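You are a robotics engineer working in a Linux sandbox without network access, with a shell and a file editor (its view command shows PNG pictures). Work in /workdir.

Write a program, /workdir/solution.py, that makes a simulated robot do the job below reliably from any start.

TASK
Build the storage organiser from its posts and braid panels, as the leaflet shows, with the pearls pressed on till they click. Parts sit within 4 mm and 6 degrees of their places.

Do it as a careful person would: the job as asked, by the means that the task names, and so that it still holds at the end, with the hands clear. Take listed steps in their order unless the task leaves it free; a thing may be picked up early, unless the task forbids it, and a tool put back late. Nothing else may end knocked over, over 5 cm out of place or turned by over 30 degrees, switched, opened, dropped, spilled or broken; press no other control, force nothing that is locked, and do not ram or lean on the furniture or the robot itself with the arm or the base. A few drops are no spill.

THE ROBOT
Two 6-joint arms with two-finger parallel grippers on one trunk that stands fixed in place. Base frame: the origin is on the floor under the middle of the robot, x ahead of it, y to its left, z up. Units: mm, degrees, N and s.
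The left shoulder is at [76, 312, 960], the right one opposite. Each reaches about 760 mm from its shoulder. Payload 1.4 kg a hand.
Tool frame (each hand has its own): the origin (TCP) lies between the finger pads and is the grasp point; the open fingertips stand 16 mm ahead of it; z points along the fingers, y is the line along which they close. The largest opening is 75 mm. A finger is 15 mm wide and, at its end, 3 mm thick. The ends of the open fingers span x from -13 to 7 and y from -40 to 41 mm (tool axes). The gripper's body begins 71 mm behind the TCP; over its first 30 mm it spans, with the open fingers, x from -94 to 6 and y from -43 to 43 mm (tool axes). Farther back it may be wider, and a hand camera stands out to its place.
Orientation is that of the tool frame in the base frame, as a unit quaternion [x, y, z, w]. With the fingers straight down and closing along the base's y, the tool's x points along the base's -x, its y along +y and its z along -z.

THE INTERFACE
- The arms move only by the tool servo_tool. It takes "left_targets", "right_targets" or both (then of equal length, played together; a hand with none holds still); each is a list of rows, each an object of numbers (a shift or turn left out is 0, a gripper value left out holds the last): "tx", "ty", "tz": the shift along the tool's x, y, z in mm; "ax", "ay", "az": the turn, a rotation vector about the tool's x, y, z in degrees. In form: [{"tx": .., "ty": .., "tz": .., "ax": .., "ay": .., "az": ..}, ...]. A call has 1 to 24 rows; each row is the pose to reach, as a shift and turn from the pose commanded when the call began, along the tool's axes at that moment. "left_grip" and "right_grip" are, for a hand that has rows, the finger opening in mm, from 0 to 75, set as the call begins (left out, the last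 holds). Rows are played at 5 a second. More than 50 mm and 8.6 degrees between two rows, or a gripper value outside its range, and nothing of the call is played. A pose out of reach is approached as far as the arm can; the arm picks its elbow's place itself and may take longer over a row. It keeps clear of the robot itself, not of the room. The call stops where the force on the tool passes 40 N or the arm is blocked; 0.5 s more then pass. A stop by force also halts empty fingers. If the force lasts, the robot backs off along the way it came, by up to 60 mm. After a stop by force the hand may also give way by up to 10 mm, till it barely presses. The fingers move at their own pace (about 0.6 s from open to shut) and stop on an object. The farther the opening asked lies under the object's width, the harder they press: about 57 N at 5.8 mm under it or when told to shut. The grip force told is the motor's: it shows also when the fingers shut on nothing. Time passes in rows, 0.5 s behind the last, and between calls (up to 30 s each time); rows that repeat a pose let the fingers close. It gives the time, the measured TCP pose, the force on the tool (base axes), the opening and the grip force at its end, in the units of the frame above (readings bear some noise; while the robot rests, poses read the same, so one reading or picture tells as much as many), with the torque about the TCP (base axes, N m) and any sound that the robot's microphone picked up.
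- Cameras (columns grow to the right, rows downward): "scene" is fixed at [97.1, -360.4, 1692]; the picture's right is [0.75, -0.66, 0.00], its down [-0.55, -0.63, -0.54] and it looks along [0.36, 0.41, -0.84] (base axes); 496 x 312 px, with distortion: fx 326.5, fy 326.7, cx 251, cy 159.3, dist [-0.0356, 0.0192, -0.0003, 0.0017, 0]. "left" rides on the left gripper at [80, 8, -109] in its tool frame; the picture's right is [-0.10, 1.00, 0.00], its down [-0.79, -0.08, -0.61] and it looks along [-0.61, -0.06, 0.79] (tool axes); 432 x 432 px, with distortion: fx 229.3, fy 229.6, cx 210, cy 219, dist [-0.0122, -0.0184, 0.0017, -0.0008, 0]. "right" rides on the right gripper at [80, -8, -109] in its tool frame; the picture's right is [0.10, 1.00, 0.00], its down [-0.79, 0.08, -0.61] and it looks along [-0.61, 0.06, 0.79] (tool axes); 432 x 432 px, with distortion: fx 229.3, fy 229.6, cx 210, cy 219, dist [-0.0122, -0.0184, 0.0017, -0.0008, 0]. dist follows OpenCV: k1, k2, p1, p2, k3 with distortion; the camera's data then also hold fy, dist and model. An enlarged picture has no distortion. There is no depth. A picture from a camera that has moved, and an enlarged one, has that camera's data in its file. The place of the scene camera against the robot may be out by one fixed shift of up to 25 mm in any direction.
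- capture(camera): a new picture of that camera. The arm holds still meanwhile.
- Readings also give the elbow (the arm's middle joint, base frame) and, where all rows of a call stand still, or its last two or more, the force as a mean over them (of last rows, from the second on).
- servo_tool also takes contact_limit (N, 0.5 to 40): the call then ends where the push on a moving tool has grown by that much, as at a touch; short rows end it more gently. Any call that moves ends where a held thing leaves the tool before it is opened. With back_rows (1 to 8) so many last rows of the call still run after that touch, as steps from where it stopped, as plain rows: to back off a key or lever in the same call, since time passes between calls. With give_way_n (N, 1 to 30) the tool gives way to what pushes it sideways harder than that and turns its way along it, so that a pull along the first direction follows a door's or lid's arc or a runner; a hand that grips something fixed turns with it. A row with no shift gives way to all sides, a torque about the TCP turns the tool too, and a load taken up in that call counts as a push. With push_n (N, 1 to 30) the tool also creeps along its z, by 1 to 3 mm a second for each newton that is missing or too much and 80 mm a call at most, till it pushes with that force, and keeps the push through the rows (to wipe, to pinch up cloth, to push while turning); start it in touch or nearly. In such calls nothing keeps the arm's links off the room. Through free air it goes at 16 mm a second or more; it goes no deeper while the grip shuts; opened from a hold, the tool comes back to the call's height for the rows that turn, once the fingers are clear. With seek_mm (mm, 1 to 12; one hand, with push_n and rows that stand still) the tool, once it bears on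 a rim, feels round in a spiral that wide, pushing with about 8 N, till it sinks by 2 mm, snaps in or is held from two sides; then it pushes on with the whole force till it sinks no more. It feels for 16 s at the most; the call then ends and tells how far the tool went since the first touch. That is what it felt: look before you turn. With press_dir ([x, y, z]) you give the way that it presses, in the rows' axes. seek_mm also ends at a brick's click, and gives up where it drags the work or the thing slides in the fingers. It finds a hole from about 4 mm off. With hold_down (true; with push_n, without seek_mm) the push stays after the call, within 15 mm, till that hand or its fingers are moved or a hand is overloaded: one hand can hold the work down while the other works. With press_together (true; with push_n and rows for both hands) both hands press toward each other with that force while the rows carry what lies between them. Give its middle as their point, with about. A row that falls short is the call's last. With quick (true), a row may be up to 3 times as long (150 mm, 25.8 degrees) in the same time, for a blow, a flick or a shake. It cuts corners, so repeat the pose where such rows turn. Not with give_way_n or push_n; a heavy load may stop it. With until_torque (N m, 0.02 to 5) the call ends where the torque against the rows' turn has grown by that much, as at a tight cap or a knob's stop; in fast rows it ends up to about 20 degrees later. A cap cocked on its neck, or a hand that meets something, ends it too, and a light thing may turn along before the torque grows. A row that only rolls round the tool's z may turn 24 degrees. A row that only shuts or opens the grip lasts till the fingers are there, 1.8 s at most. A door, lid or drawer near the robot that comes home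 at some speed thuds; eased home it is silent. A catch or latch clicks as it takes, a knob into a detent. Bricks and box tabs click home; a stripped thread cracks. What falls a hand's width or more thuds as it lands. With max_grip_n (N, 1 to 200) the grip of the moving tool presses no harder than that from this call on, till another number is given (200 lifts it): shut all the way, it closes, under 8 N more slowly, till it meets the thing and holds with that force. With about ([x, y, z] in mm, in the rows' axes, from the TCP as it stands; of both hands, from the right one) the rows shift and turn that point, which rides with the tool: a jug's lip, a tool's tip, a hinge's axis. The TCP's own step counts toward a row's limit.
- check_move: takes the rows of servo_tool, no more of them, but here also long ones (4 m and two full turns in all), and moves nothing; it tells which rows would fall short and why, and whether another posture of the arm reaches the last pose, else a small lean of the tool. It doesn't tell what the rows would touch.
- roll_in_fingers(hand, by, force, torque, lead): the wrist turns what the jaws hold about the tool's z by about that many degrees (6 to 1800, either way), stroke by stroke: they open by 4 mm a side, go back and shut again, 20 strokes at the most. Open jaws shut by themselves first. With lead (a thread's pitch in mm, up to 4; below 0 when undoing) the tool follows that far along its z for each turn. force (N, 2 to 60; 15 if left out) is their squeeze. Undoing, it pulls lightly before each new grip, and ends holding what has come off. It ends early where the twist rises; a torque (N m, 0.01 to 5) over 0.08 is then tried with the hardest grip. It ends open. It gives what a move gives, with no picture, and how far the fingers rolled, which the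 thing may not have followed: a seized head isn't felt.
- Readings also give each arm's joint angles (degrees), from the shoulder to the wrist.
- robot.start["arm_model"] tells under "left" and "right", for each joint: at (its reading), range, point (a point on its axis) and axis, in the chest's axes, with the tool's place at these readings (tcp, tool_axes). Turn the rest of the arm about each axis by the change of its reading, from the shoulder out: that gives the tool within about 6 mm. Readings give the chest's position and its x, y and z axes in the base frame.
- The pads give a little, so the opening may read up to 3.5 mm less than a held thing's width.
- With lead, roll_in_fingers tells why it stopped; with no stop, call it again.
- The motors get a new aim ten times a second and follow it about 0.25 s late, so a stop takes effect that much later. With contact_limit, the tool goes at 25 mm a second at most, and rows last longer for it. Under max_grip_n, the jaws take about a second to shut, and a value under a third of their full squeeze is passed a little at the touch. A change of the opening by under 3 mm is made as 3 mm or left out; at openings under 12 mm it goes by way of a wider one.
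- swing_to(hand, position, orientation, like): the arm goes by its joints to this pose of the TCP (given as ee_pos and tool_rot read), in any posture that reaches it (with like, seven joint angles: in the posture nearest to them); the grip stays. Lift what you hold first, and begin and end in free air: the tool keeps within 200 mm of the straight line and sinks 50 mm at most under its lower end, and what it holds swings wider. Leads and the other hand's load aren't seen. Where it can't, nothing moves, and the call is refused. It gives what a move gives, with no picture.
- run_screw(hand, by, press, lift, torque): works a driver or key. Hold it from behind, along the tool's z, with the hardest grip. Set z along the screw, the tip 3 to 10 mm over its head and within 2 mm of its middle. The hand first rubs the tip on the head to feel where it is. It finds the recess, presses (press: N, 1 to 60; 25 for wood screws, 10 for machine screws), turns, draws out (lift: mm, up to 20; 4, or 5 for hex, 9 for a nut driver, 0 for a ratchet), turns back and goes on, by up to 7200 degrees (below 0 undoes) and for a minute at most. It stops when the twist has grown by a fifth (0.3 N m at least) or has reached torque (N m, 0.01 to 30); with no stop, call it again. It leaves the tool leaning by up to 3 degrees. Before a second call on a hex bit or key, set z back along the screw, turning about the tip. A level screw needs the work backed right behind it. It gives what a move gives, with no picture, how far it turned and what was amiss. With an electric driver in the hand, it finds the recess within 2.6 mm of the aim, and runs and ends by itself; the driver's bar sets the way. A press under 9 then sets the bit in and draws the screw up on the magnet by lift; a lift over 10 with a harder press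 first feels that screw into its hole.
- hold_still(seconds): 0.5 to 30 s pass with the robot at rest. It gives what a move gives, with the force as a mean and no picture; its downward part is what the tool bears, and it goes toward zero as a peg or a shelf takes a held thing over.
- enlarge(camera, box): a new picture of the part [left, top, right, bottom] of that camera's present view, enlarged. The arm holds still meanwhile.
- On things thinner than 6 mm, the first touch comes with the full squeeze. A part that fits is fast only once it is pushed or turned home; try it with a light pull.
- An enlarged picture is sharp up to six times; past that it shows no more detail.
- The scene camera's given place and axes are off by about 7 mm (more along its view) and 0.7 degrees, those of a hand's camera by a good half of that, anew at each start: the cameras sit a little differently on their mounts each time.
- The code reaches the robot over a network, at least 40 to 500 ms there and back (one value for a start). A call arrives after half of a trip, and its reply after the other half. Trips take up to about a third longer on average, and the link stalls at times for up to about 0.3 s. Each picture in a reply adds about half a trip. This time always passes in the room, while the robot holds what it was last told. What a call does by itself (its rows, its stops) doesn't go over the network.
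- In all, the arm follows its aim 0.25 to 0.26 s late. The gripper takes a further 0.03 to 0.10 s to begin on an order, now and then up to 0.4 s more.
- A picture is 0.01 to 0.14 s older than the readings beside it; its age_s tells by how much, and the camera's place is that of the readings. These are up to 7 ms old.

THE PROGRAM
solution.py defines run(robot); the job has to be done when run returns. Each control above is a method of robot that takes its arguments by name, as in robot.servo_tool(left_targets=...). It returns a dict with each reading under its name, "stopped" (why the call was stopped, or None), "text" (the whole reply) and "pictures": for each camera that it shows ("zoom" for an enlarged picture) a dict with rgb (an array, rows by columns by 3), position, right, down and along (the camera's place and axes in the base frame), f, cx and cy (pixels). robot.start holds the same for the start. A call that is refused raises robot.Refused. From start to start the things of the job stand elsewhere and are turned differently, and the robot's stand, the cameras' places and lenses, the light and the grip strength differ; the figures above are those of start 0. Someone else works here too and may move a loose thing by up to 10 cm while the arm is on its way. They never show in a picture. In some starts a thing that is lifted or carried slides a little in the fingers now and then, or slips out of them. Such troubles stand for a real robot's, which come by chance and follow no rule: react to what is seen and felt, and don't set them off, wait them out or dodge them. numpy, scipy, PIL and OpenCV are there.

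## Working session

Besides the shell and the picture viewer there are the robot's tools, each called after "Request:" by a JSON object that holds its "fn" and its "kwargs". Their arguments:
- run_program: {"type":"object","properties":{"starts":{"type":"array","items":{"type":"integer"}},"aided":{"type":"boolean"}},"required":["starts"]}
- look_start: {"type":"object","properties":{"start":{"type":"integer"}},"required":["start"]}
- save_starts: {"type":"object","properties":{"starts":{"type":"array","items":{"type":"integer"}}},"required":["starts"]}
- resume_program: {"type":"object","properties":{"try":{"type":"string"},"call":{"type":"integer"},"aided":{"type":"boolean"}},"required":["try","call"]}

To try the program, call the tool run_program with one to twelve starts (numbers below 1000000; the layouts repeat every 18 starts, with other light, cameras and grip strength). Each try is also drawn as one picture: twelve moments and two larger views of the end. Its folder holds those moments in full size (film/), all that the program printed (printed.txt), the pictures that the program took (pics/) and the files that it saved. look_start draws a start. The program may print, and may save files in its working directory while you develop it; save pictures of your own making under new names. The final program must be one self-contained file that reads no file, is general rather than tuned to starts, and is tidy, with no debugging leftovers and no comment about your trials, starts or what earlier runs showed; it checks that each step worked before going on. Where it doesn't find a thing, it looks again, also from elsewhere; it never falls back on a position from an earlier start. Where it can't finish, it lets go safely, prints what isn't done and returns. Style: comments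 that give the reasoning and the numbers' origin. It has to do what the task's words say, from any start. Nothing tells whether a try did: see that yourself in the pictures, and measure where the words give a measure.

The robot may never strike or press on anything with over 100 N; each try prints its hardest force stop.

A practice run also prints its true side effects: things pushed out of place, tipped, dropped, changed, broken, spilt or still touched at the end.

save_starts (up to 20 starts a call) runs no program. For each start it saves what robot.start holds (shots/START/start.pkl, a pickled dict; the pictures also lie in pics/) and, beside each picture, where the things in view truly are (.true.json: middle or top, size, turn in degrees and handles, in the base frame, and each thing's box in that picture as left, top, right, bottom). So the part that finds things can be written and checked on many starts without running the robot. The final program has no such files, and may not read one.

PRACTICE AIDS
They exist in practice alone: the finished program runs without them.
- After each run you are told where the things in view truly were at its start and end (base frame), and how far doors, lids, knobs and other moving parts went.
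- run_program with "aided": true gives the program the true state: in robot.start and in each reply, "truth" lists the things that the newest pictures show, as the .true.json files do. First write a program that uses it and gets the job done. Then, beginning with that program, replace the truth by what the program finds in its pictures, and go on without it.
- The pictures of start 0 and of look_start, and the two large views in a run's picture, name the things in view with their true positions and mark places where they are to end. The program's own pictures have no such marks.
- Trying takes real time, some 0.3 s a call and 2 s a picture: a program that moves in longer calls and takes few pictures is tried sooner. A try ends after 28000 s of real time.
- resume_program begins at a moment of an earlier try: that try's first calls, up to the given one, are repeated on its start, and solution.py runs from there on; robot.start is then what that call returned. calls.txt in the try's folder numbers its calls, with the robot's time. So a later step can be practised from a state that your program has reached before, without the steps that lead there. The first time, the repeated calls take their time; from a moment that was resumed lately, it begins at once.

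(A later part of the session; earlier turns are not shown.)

```bash
cd /workdir; ls; ls src exp runs; wc -l src/*.py exp/*.py
```

```text
build.py
exp
head.py
kin0.py
kin1.py
lib.py
mont.py
pics
runs
shots
solution.py
src
start0
tmp
vis0.py
exp:
common.py
e1.py
e2.py
e3.py
e4.py
j1.py
j2.py
s1.py

runs:
002_start0
003_start0
004_start0
005_start0
006_start0
006_start7
006_start8
007_start0
008_start0
009_start0
010_start0
011_start0
012_start0
013_start4
014_start0
015_start0

src:
a_geom.py
b_parts.py
c_vision.py
d_kin.py
e_arm.py
f_plan.py
g_find.py
h_job.py
  131 src/a_geom.py
  159 src/b_parts.py
  256 src/c_vision.py
  176 src/d_kin.py
  139 src/e_arm.py
  148 src/f_plan.py
   77 src/g_find.py
  257 src/h_job.py
   44 exp/common.py
   42 exp/e1.py
   47 exp/e2.py
   18 exp/e3.py
   29 exp/e4.py
   10 exp/j1.py
   34 exp/j2.py
   59 exp/s1.py
 1626 total
```

```bash
cd /workdir; cat src/a_geom.py src/b_parts.py src/c_vision.py
```

```text
import copy
import itertools

import cv2
import numpy as np
from scipy.spatial import ConvexHull
from scipy.spatial.transform import Rotation

# ---------------------------------------------------------------- geometry
# A pose is a 4 x 4 matrix. Lengths are mm, angles degrees.

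EX, EY, EZ = np.eye(3)


def turn(vector):
    return cv2.Rodrigues(np.radians(np.asarray(vector, float)))[0]


def turn_of(matrix):
    return np.degrees(cv2.Rodrigues(np.ascontiguousarray(matrix))[0][:, 0])


def pose(shift=(0, 0, 0), rot=None):
    out = np.eye(4)
    out[:3, 3] = shift
    if rot is not None:
        out[:3, :3] = rot
    return out


def pose6(six):
    return pose(six[:3], turn(six[3:6]))


def six_of(frame):
    return np.r_[frame[:3, 3], turn_of(frame[:3, :3])]


def flat(x, y, z, yaw):
    return pose((x, y, z), turn((0, 0, yaw)))


def inv(frame):
    return pose(-frame[:3, :3].T @ frame[:3, 3], frame[:3, :3].T)


def apply(frame, points):
    return np.asarray(points, float) @ frame[:3, :3].T + frame[:3, 3]


def shifted(frame, shift):
    return pose(frame[:3, 3] + shift, frame[:3, :3])


def yaw_of(frame):
    return np.degrees(np.arctan2(frame[1, 0], frame[0, 0]))


def lean_of(frame):
    return np.degrees(np.arccos(np.clip(frame[2, 2], -1, 1)))


def wrap(angle, period=360.0):
    return (angle + period / 2) % period - period / 2


def unit(vector):
    return vector / np.maximum(np.linalg.norm(vector, axis=-1, keepdims=True), 1e-9)


def tool_axes(yaw, tilt, side=0.0):
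    """Fingers down, leaned by tilt away from the camera and by side along the closing line."""
    return turn((0, 0, yaw)) @ turn((0, -tilt, 0)) @ turn((side, 0, 0)) @ np.diag([-1.0, 1, -1])


class Solid:
    """A convex body, kept as its corners and its faces (normal . point <= offset)."""

    def __init__(self, corners, faces=None):
        self.corners = np.asarray(corners, float)
        if faces is None:
            faces = np.unique(np.round(ConvexHull(self.corners).equations, 5), axis=0)
        self.faces = faces

    def at(self, frame):
        return Solid(apply(frame, self.corners), self.faces @ inv(frame))

    def hides(self, eye, points, grow=-0.15):
        """Whether the sight line from eye to each point passes through the body."""
        start = self.faces[:, :3] @ eye + self.faces[:, 3] - grow
        rate = (points - eye) @ self.faces[:, :3].T
        rate[np.abs(rate) < 1e-9] = 1e-9
        cross = -start / rate
        enter = np.where(rate < 0, cross, 0).max(1)
        leave = np.where(rate > 0, cross, 1).min(1)
        return enter < leave

    def distance(self, points):
        """A lower bound of each point's distance, negative inside."""
        return (points @ self.faces[:, :3].T + self.faces[:, 3]).max(-1)


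def box(x0, x1, y0, y1, z0, z1):
    return Solid([(x, y, z) for x in (x0, x1) for y in (y0, y1) for z in (z0, z1)])


def lines(segments, step):
    """Samples along straight edges: rows of point (3), direction (3) and polarity.

    Polarity +1 means that the picture is brighter on the left of the direction, as seen
    from the camera; 0 leaves it open.
    """
    rows = []
    for a, b, *sign in segments:
        a, b = np.array(a, float), np.array(b, float)
        length = np.linalg.norm(b - a)
        trim = min(0.22, 1.5 / length)
        for t in np.linspace(trim, 1 - trim, max(2, int(round(length / step)) + 1)):
            rows.append(np.r_[a + t * (b - a), (b - a) / length, sign[0] if sign else 0])
    return np.array(rows)


def ring(corners, sign=0):
    return [(a, b, sign) for a, b in zip(corners, list(corners[1:]) + [corners[0]])]


def square(x, y, z, half):
    return [(x - half, y - half, z), (x + half, y - half, z),
            (x + half, y + half, z), (x - half, y + half, z)]


# ---------------------------------------------------------------- the kit
# Sizes were measured in enlarged pictures of the parts.

BOARD_Z = 749.0                  # top of the black work board; the table is 9 mm lower
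TABLE_Z = 740.0
BASE_Z = 765.0                   # top of the base and of the spare drilled block
PITCH = 100.0                    # between neighbouring holes of the base
HOLE = 6.3                       # half width of a hole
TENON, TENON_LENGTH = 5.8, 12.0  # half width and length of a post's foot
POST_HEIGHT = 66.0               # from its shoulder to its top
CORE, LUG, GROOVE = 6.0, 11.0, 3.9
STUD_RADIUS, STUD_HEIGHT = 2.95, 8.5
BALL_RADIUS, BALL_Z = 12.0, 18.3
COLLAR_RADIUS, COLLAR_HEIGHT = 11.1, 11.0
PANEL_HALF, PANEL_THICK, PANEL_HEIGHT, STILE = 43.0, 3.0, 62.0, 5.0
DIVIDER_HEIGHT = 108.0
CORNERS = [(1, 1), (-1, 1), (-1, -1), (1, -1)]


class Shape:
    """Convex solids for hiding and collisions, and the edges that a camera can see."""

    def __init__(self, solids, segments, step, curved=None):
        self.solids, self.curved = solids, curved
        self.straight = lines(segments, step) if segments else np.zeros((0, 7))
        corners = np.vstack([solid.corners for solid in solids] or [np.zeros((1, 3))])
        self.centre, self.half = (corners.max(0) + corners.min(0)) / 2, np.ptp(corners, axis=0) / 2

    def skin(self):
        """Points all over the bounding box, about 11 mm apart."""
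        cells = np.stack(np.meshgrid(*[np.linspace(-1, 1, int(h / 5.5) + 2) for h in self.half]), -1)
        return self.centre + self.half * cells[np.abs(cells).max(-1) == 1]

    def edges(self, eye):
        rows = self.straight
        for solid in self.solids:
            rows = rows[~solid.hides(eye, rows[:, :3], -0.35)]
        return np.r_[rows, self.curved(eye)] if self.curved else rows


def circle(centre, axis, radius, count):
    u = unit(np.cross(axis, EX if abs(axis[0]) < 0.9 else EY))
    v = np.cross(axis, u)
    angle = np.linspace(0, 2 * np.pi, count, endpoint=False)[:, None]
    out = np.cos(angle) * u + np.sin(angle) * v
    return np.c_[centre + radius * out, np.cross(axis, out), np.zeros(count)]


def flanks(eye, radius, z0, z1, count):
    """The two outlines of an upright cylinder."""
    spread = np.arccos(min(1.0, radius / max(np.hypot(*eye[:2]), 1e-6)))
    angles = np.arctan2(eye[1], eye[0]) + np.array([-spread, spread])
    return np.array([(radius * np.cos(a), radius * np.sin(a), z, 0, 0, 1, 0)
                     for a in angles for z in np.linspace(z0, z1, count)])


def prism(radius, z0, z1):
    return Solid(np.r_[circle(z0 * EZ, EZ, radius, 12), circle(z1 * EZ, EZ, radius, 12)][:, :3])


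def stud_edges(eye):
    rim = circle((POST_HEIGHT + STUD_HEIGHT) * EZ, EZ, STUD_RADIUS - 1.3, 12)
    foot = circle(POST_HEIGHT * EZ, EZ, STUD_RADIUS, 16)
    return np.r_[flanks(eye, STUD_RADIUS, POST_HEIGHT + 1, POST_HEIGHT + 6, 5),
                 rim[rim[:, :2] @ eye[:2] < 0], foot[foot[:, :2] @ eye[:2] > 0]]


def post_shape(stud):
    """A square core with a lug at each corner; the origin is at the shoulder over the tenon."""
    top = POST_HEIGHT
    solids = [box(-CORE, CORE, -CORE, CORE, 0, top),
              box(-TENON, TENON, -TENON, TENON, -TENON_LENGTH, 0)]
    segments = ring(square(0, 0, -TENON_LENGTH, TENON))
    outer, inner = LUG - 0.2, GROOVE + 0.2    # the lugs' edges are slightly rounded
    for sx, sy in CORNERS:
        solids.append(box(sx * GROOVE, sx * LUG, sy * GROOVE, sy * LUG, 0, top))
        outline = [(sx * x, sy * y) for x, y in
                   [(CORE, inner), (outer, inner), (outer, outer), (inner, outer), (inner, CORE)]]
        segments += [((x, y, 1), (x, y, top - 1)) for x, y in outline[1:4]]
        for z in (0.2, top - 0.2):
            segments += [((*a, z), (*b, z)) for a, b in zip(outline, outline[1:])] * 2
        segments += [((sx * TENON, sy * TENON, -TENON_LENGTH), (sx * TENON, sy * TENON, 0))] * 2
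    for axis in (turn((0, 0, 90 * k)) for k in range(4)):
        segments.append((axis @ (CORE - 0.2, -GROOVE, top - 0.2), axis @ (CORE - 0.2, GROOVE, top - 0.2)))
    if stud:
        solids.append(prism(STUD_RADIUS, top, top + STUD_HEIGHT - 0.7))
    return Shape(solids, segments, 3.5, stud_edges if stud else None)


def pearl_edges(eye):
    """The ball's outline, the collar's flanks and rims, and the socket's mouth."""
    centre = BALL_Z * EZ
    reach = np.linalg.norm(eye - centre)
    toward = (eye - centre) / reach
    ball = circle(centre + toward * BALL_RADIUS ** 2 / reach, toward,
                  BALL_RADIUS * np.sqrt(1 - (BALL_RADIUS / reach) ** 2), 56)
    ball = ball[~COLLAR.hides(eye, ball[:, :3], 0.5) & (ball[:, 2] > COLLAR_HEIGHT + 1)]
    rows = [flanks(eye, COLLAR_RADIUS, 1.5, COLLAR_HEIGHT - 1.5, 7)]
    for z, facing in ((0.2, eye[2] < 0), (COLLAR_HEIGHT - 0.2, eye[2] > COLLAR_HEIGHT)):
        rim = circle(z * EZ, EZ, COLLAR_RADIUS - 0.15, 40)
        rows.append(rim[facing | (((eye[:2] - rim[:, :2]) * rim[:, :2]).sum(1) > 0)])
    if eye[2] < -0.25 * reach:
        rows.append(circle(0 * EZ, EZ, 4.1, 16))
    rows = np.vstack(rows)
    sight = rows[:, :3] - eye
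    along = np.clip((sight @ (centre - eye)) / (sight ** 2).sum(1), 0, 1)
    clear = np.linalg.norm(eye + along[:, None] * sight - centre, axis=1) > BALL_RADIUS + 0.2
    return np.r_[ball, rows[clear]]


def plate_shape(xs, ys, half_x, half_y):
    """A drilled plate; the origin is the middle of its top, which is lighter than its holes."""
    holes = [edge for x in xs for y in ys for edge in ring(square(x, y, 0, HOLE), -1)]
    return Shape([box(-half_x, half_x, -half_y, half_y, -16, 0)], holes, 2.0)


def panel_shape():
    """Rope between two wooden stiles; the origin is the middle of the foot, x the face's normal."""
    t, w, h = PANEL_THICK, PANEL_HALF, PANEL_HEIGHT
    segments = [((x, -w, z), (x, w, z)) for x in (-t, t) for z in (0, h)]
    for y in (-w, w):
        segments += ring([(-t, y, 0), (t, y, 0), (t, y, h), (-t, y, h)]) * 2
        segments += [((x, y * (1 - STILE / w), 0), (x, y * (1 - STILE / w), h)) for x in (-t, t)]
    return Shape([box(-t, t, -w, w, 0, h)], segments, 5.0)


def divider_shape():
    """A board of a panel's size with a handle on top."""
    def slab(outline):
        return Solid([(x, y, z) for x in (-PANEL_THICK, PANEL_THICK) for y, z in outline])

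    def mirrored(half):
        return half + [(-y, z) for y, z in half[::-1]]

    foot = [(PANEL_HALF, 0), (PANEL_HALF, PANEL_HEIGHT), (35, 68)]
    handle = [(35, 96), (31.5, 104.5), (23, DIVIDER_HEIGHT)]
    slot = [(15, 78), (22, 81), (25, 88), (22, 95), (15, 98)]
    solids = [slab(mirrored(foot)), slab(mirrored([(35, 68), (35, 78)])), slab(mirrored([(34, 98)] + handle[1:]))]
    solids += [box(-PANEL_THICK, PANEL_THICK, sign * 25, sign * 35, 78, 98) for sign in (-1, 1)]
    segments = [edge for x in (-PANEL_THICK, PANEL_THICK) for outline in (foot + handle, slot)
                for edge in ring([(x, y, z) for y, z in mirrored(outline)])]
    segments += [((-PANEL_THICK, y, z), (PANEL_THICK, y, z)) for y, z in mirrored(foot[:2])]
    return Shape(solids, segments, 4.0)


COLLAR = prism(COLLAR_RADIUS, 0, COLLAR_HEIGHT)
PEARL = Shape([COLLAR, Solid(np.vstack([circle((BALL_Z + BALL_RADIUS * np.sin(a)) * EZ, EZ,
                                               BALL_RADIUS * np.cos(a), 8)[:, :3]
                                        for a in np.radians([-35, 0, 35, 70])]))],
              [], 0, pearl_edges)
LIGHT_POST, DARK_POST = post_shape(True), post_shape(False)
BASE = plate_shape((-PITCH / 2, PITCH / 2), (-PITCH, 0, PITCH), 70.5, 120.5)
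BLOCK = plate_shape((-35, 35), (-60, 0, 60), 55, 80)
STAND = Shape([box(-10, 10, -50, 50, 0, 15)], [], 0)
PANEL, DIVIDER = panel_shape(), divider_shape()
SHAPES = {"light post": LIGHT_POST, "dark post": DARK_POST, "red panel": PANEL,
          "green panel": PANEL, "divider": DIVIDER, "pearl": PEARL}


# ---------------------------------------------------------------- seeing


class Body:
    """A rigid thing whose pose can be fitted. A hand is a body that carries a camera."""

    def __init__(self, shape, frame, kind=""):
        self.shape, self.pose, self.kind = shape, frame, kind

    def solids(self):
        return [solid.at(self.pose) for solid in self.shape.solids]


class Picture:
    """One picture, taken from hand (a Body) by the camera at mount in the tool's frame."""

    def __init__(self, raw):
        self.rgb = np.asarray(raw["rgb"]).astype(np.float32)
        self.focal = np.array([raw["f"], raw.get("fy", raw["f"])])
        self.centre = np.array([raw["cx"], raw["cy"]])
        self.dist = raw.get("dist")
        axes = np.array([raw["right"], raw["down"], raw["along"]]).T
        self.read = pose(raw["position"], Rotation.from_matrix(axes).as_matrix())
        self.hand = self.mount = self.side = None
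        self.maps = {}

    @property
    def camera(self):
        return self.hand.pose @ self.mount

    def pixels(self, points):
        """Where points, given in the camera's frame, appear."""
        xy = points[..., :2] / np.maximum(points[..., 2:], 5)
        if self.dist is not None:
            k1, k2, p1, p2 = self.dist[:4]
            x, y = xy[..., 0], xy[..., 1]
            r2 = np.minimum(x * x + y * y, 2.2)
            gain = 1 + k1 * r2 + k2 * r2 * r2
            xy = np.stack([x * gain + 2 * p1 * x * y + p2 * (r2 + 2 * x * x),
                           y * gain + p1 * (r2 + 2 * y * y) + 2 * p2 * x * y], -1)
        return xy * self.focal + self.centre

    def project(self, points):
        return self.pixels(apply(inv(self.camera), points))

    def inside(self, uv, border=3):
        limit = np.array(self.rgb.shape[1::-1]) - 1 - border
        return ((uv > border) & (uv < limit)).all(-1)

    def sample(self, uv, image=None):
        image = self.rgb if image is None else image
        flat_uv = np.clip(uv.reshape(-1, 2), -9, 9999).astype(np.float32)
        count = len(flat_uv)
        grid = np.resize(flat_uv, (count // 1024 + 1, 1024, 2))
        out = cv2.remap(image, grid, None, cv2.INTER_LINEAR, borderMode=cv2.BORDER_REPLICATE)
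        return out.reshape((-1,) + image.shape[2:])[:count].reshape(uv.shape[:-1] + image.shape[2:])

    def hidden(self, points, bodies, grow=0.8):
        """Which points are out of sight behind the fingers or these bodies."""
        eye = self.camera[:3, 3]
        out = np.zeros(len(points), bool)
        for body in [self.hand, *bodies]:
            frame = inv(body.pose)
            local_eye, local = apply(frame, eye), apply(frame, points)
            for solid in body.shape.solids:
                out |= solid.hides(local_eye, local, grow)
        return out

    def visible_edges(self, body, others):
        rows = body.shape.edges(apply(inv(body.pose), self.camera[:3, 3]))
        points = apply(body.pose, rows[:, :3])
        local = apply(inv(self.camera), points)
        keep = self.inside(self.pixels(local)) & (local[:, 2] > 20)
        if body is not self.hand:
            keep[keep] = ~self.hidden(points[keep], [o for o in others if o is not body])
        return rows[keep]

    def normals(self, frame, rows):
        """Pixels and edge normals of a body's edge samples, the body being at frame."""
        local = inv(self.camera) @ frame
        uv = self.pixels(apply(local, rows[:, :3]))
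        along = unit(self.pixels(apply(local, rows[:, :3] + 0.2 * rows[:, 3:6])) - uv)
        return uv, np.c_[along[:, 1], -along[:, 0]]

    def find_edges(self, uv, normal, polarity, reach):
        """The likeliest edge within reach (px) along each normal, and its contrast."""
        offsets = np.arange(-np.ceil(reach) - 2, np.ceil(reach) + 2.01, 0.5)
        grid = uv[:, None] + offsets[None, :, None] * normal[:, None]
        along = np.c_[-normal[:, 1], normal[:, 0]][:, None]
        profile = sum(self.sample(grid + k * along) for k in (-1.5, -0.5, 0.5, 1.5)) / 4
        step = profile[:, 4:] + profile[:, 3:-1] - profile[:, 1:-3] - profile[:, :-4]
        size = np.linalg.norm(step, axis=2)
        size[step.sum(2) * polarity[:, None] < 0] = 0
        peak = (size[:, 1:-1] >= size[:, :-2]) & (size[:, 1:-1] > size[:, 2:])
        contrast = peak * size[:, 1:-1] / (profile.sum(2)[:, 3:-3] + 120)
        offsets = offsets[3:-3]
        best = np.argmax(np.sqrt(contrast) * np.exp(-0.5 * (offsets / reach) ** 2), 1)
        row = np.arange(len(best))
        a, b, c = (size[row, best + k] for k in range(3))
        found = offsets[best] + 0.25 * np.clip((a - c) / np.minimum(a - 2 * b + c, -1e-6), -1, 1)
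        return uv + found[:, None] * normal, contrast[row, best]

    def edge_map(self, blur):
        """The local structure tensor of the log colours, which lighting leaves much alone."""
        blur = round(max(blur, 0.5) * 2) / 2
        if blur not in self.maps:
            log = cv2.GaussianBlur(np.log(self.rgb + 30), (0, 0), max(0.7, 0.5 * blur))
            gx, gy = (cv2.Sobel(log, cv2.CV_32F, *d, scale=max(1, blur ** 0.5) / 8) for d in ((1, 0), (0, 1)))
            tensor = np.dstack([(gx * gx).sum(2), (gx * gy).sum(2), (gy * gy).sum(2)])
            self.maps[blur] = cv2.GaussianBlur(tensor, (0, 0), 0.7 * blur)
        return self.maps[blur]

    def edge_score(self, uv, normal, blur):
        """From 0 to 1: how clearly an edge with this normal passes through each pixel."""
        xx, xy, yy = np.moveaxis(self.sample(uv, self.edge_map(blur)), -1, 0)
        nx, ny = normal[..., 0], normal[..., 1]
        across = np.maximum(xx * nx * nx + 2 * xy * nx * ny + yy * ny * ny, 0)
        strength = np.maximum(np.sqrt(across) - 1.5 * np.sqrt(np.maximum(xx + yy - across, 0)), 0)
        return strength / (strength + 0.06) * self.inside(uv)

    def scale(self, point):
        """Pixels per mm at a point."""
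        return self.focal[0] / max(apply(inv(self.camera), point)[2], 30)


class Fit:
    """Fits the poses of bodies and hands to the edges in pictures, held by soft ties."""

    def __init__(self, pictures, others=()):
        self.pictures, self.others = list(pictures), list(others)
        self.free, self.shown, self.ties = [], [], []
        self.support, self.information = {}, None

    def tie(self, body, sigma, frame=None, to=None, axes=None, shown=True):
        """body lies at frame (on the body to, else in the room) within sigma.

        sigma holds three shifts and three turns, along the axes of the pose axes, which is
        given in the body's own frame.
        """
        if frame is None:
            frame = body.pose if to is None else inv(to.pose) @ body.pose
        self.ties.append((body, to, frame, np.eye(4) if axes is None else axes, np.array(sigma, float)))
        if body not in self.free:
            self.free.append(body)
            if shown:
                self.shown.append(body)
        return self

    def tie_hands(self, shift=0.7, angle=0.15):
        """The calibrated arm is good to about this much (its gears' play remains)."""
        for hand in {id(p.hand): p.hand for p in self.pictures}.values():
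            self.tie(hand, [shift] * 3 + [angle] * 3, shown=False)
        return self

    def slot(self, body):
        return slice(6 * self.free.index(body), 6 * self.free.index(body) + 6)

    def measure(self, reach):
        found = []
        for picture in self.pictures:
            for body in self.shown:
                rows = picture.visible_edges(body, self.shown + self.others)
                if len(rows):
                    scale = picture.scale(apply(body.pose, rows[:, :3].mean(0)))
                    pixels = float(np.clip(reach * scale, 1.5, 25))
                    uv, normal = picture.normals(body.pose, rows)
                    edge, contrast = picture.find_edges(uv, normal, rows[:, 6], pixels)
                    found.append((picture, body, rows[:, :3], edge, normal, contrast, pixels, scale))
        return found

    def step(self, found):
        size = 6 * len(self.free)
        matrix, gradient = np.zeros((size, size)), np.zeros(size)
        counts = {body: np.zeros(2) for body in self.shown}
        for picture, body, points, edge, normal, contrast, pixels, scale in found:
            to_camera = inv(picture.camera) @ body.pose
            local = apply(to_camera, points)
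            miss = ((picture.pixels(local) - edge) * normal).sum(1)
            slope = np.c_[normal, -(normal * local[:, :2]).sum(1) / local[:, 2]] * picture.focal[0] / local[:, 2:]
            rows = np.zeros((len(miss), size))
            in_body = slope @ to_camera[:3, :3]
            rows[:, self.slot(body)] = np.c_[in_body, np.radians(np.cross(points, in_body))]
            if picture.hand in self.free:
                in_hand = slope @ picture.mount[:3, :3].T
                lever = apply(picture.mount, local)
                rows[:, self.slot(picture.hand)] -= np.c_[in_hand, np.radians(np.cross(lever, in_hand))]
            # Samples on one edge share their errors, so each counts as rather noisy.
            noise = np.hypot(0.45, 0.2 * scale)
            weight = np.clip(contrast / 0.08 - 0.25, 0, 1) / (1 + (miss / (0.55 * pixels)) ** 2) ** 2 / noise ** 2
            matrix += rows.T @ (weight[:, None] * rows)
            gradient += rows.T @ (weight * miss)
            counts[body] += ((contrast > 0.03) & (np.abs(miss) < max(0.7, 0.4 * scale))).sum(), len(miss)
        self.support = {body: (good / max(total, 1), int(good)) for body, (good, total) in counts.items()}
        self.information = matrix.copy()
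        for body, to, frame, axes, sigma in self.ties:
            relative = body.pose if to is None else inv(to.pose) @ body.pose
            miss = six_of(inv(frame @ axes) @ relative @ axes) / sigma
            rows = np.zeros((6, size))
            rows[:, self.slot(body)] = adjoint(inv(axes)) / sigma[:, None]
            if to in self.free:
                rows[:, self.slot(to)] = -adjoint(inv(relative @ axes)) / sigma[:, None]
            matrix += rows.T @ rows
            gradient += rows.T @ miss
        self.covariance = np.linalg.inv(matrix)
        change = -self.covariance @ gradient
        for body in self.free:
            body.pose = body.pose @ pose6(change[self.slot(body)])

    def solve(self, reaches=(2.5, 1.5, 0.9, 0.6)):
        """reaches: how far (mm) to look for each edge, pass by pass."""
        for reach in reaches:
            found = self.measure(reach)
            for _ in range(3):
                self.step(found)
        return self


def adjoint(frame):
    """Carries a small motion (mm, degrees) from a frame's axes to those of its parent."""
    rot = frame[:3, :3]
    out = np.zeros((6, 6))
    out[:3, :3] = out[3:, 3:] = rot
    out[:3, 3:] = np.radians(np.cross(frame[:3, 3], rot.T).T)
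    return out


def search(pictures, body, frames, shifts, step, others=()):
    """Moves body to the best of the frames, each tried at all shifts; returns the score."""
    best = (-1.0, body.pose)
    for frame in frames:
        body.pose = frame
        total, count = np.zeros(len(shifts)), 0
        for picture in pictures:
            rows = picture.visible_edges(body, others)
            rows = rows[::max(1, len(rows) // 130)]
            if len(rows) < 8:
                continue
            _, normal = picture.normals(frame, rows)
            uv = picture.project(apply(frame, rows[:, :3])[None] + shifts[:, None])
            blur = 0.4 * step * picture.scale(frame[:3, 3])
            total += picture.edge_score(uv, normal[None], blur).sum(1)
            count += len(rows)
        index = int(total.argmax())
        if count and total[index] / (count + 10) > best[0]:
            best = (total[index] / (count + 10), shifted(frame, shifts[index]))
    body.pose = best[1]
    return best[0]


def grid(reach, step, first=EX, second=EY, second_reach=None):
    """Shifts that cover a rectangle."""
    a, b = (np.linspace(-r, r, 2 * int(round(r / step)) + 1)
            for r in (reach, reach if second_reach is None else second_reach))
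    return (a[:, None, None] * first + b[None, :, None] * second).reshape(-1, 3)
```

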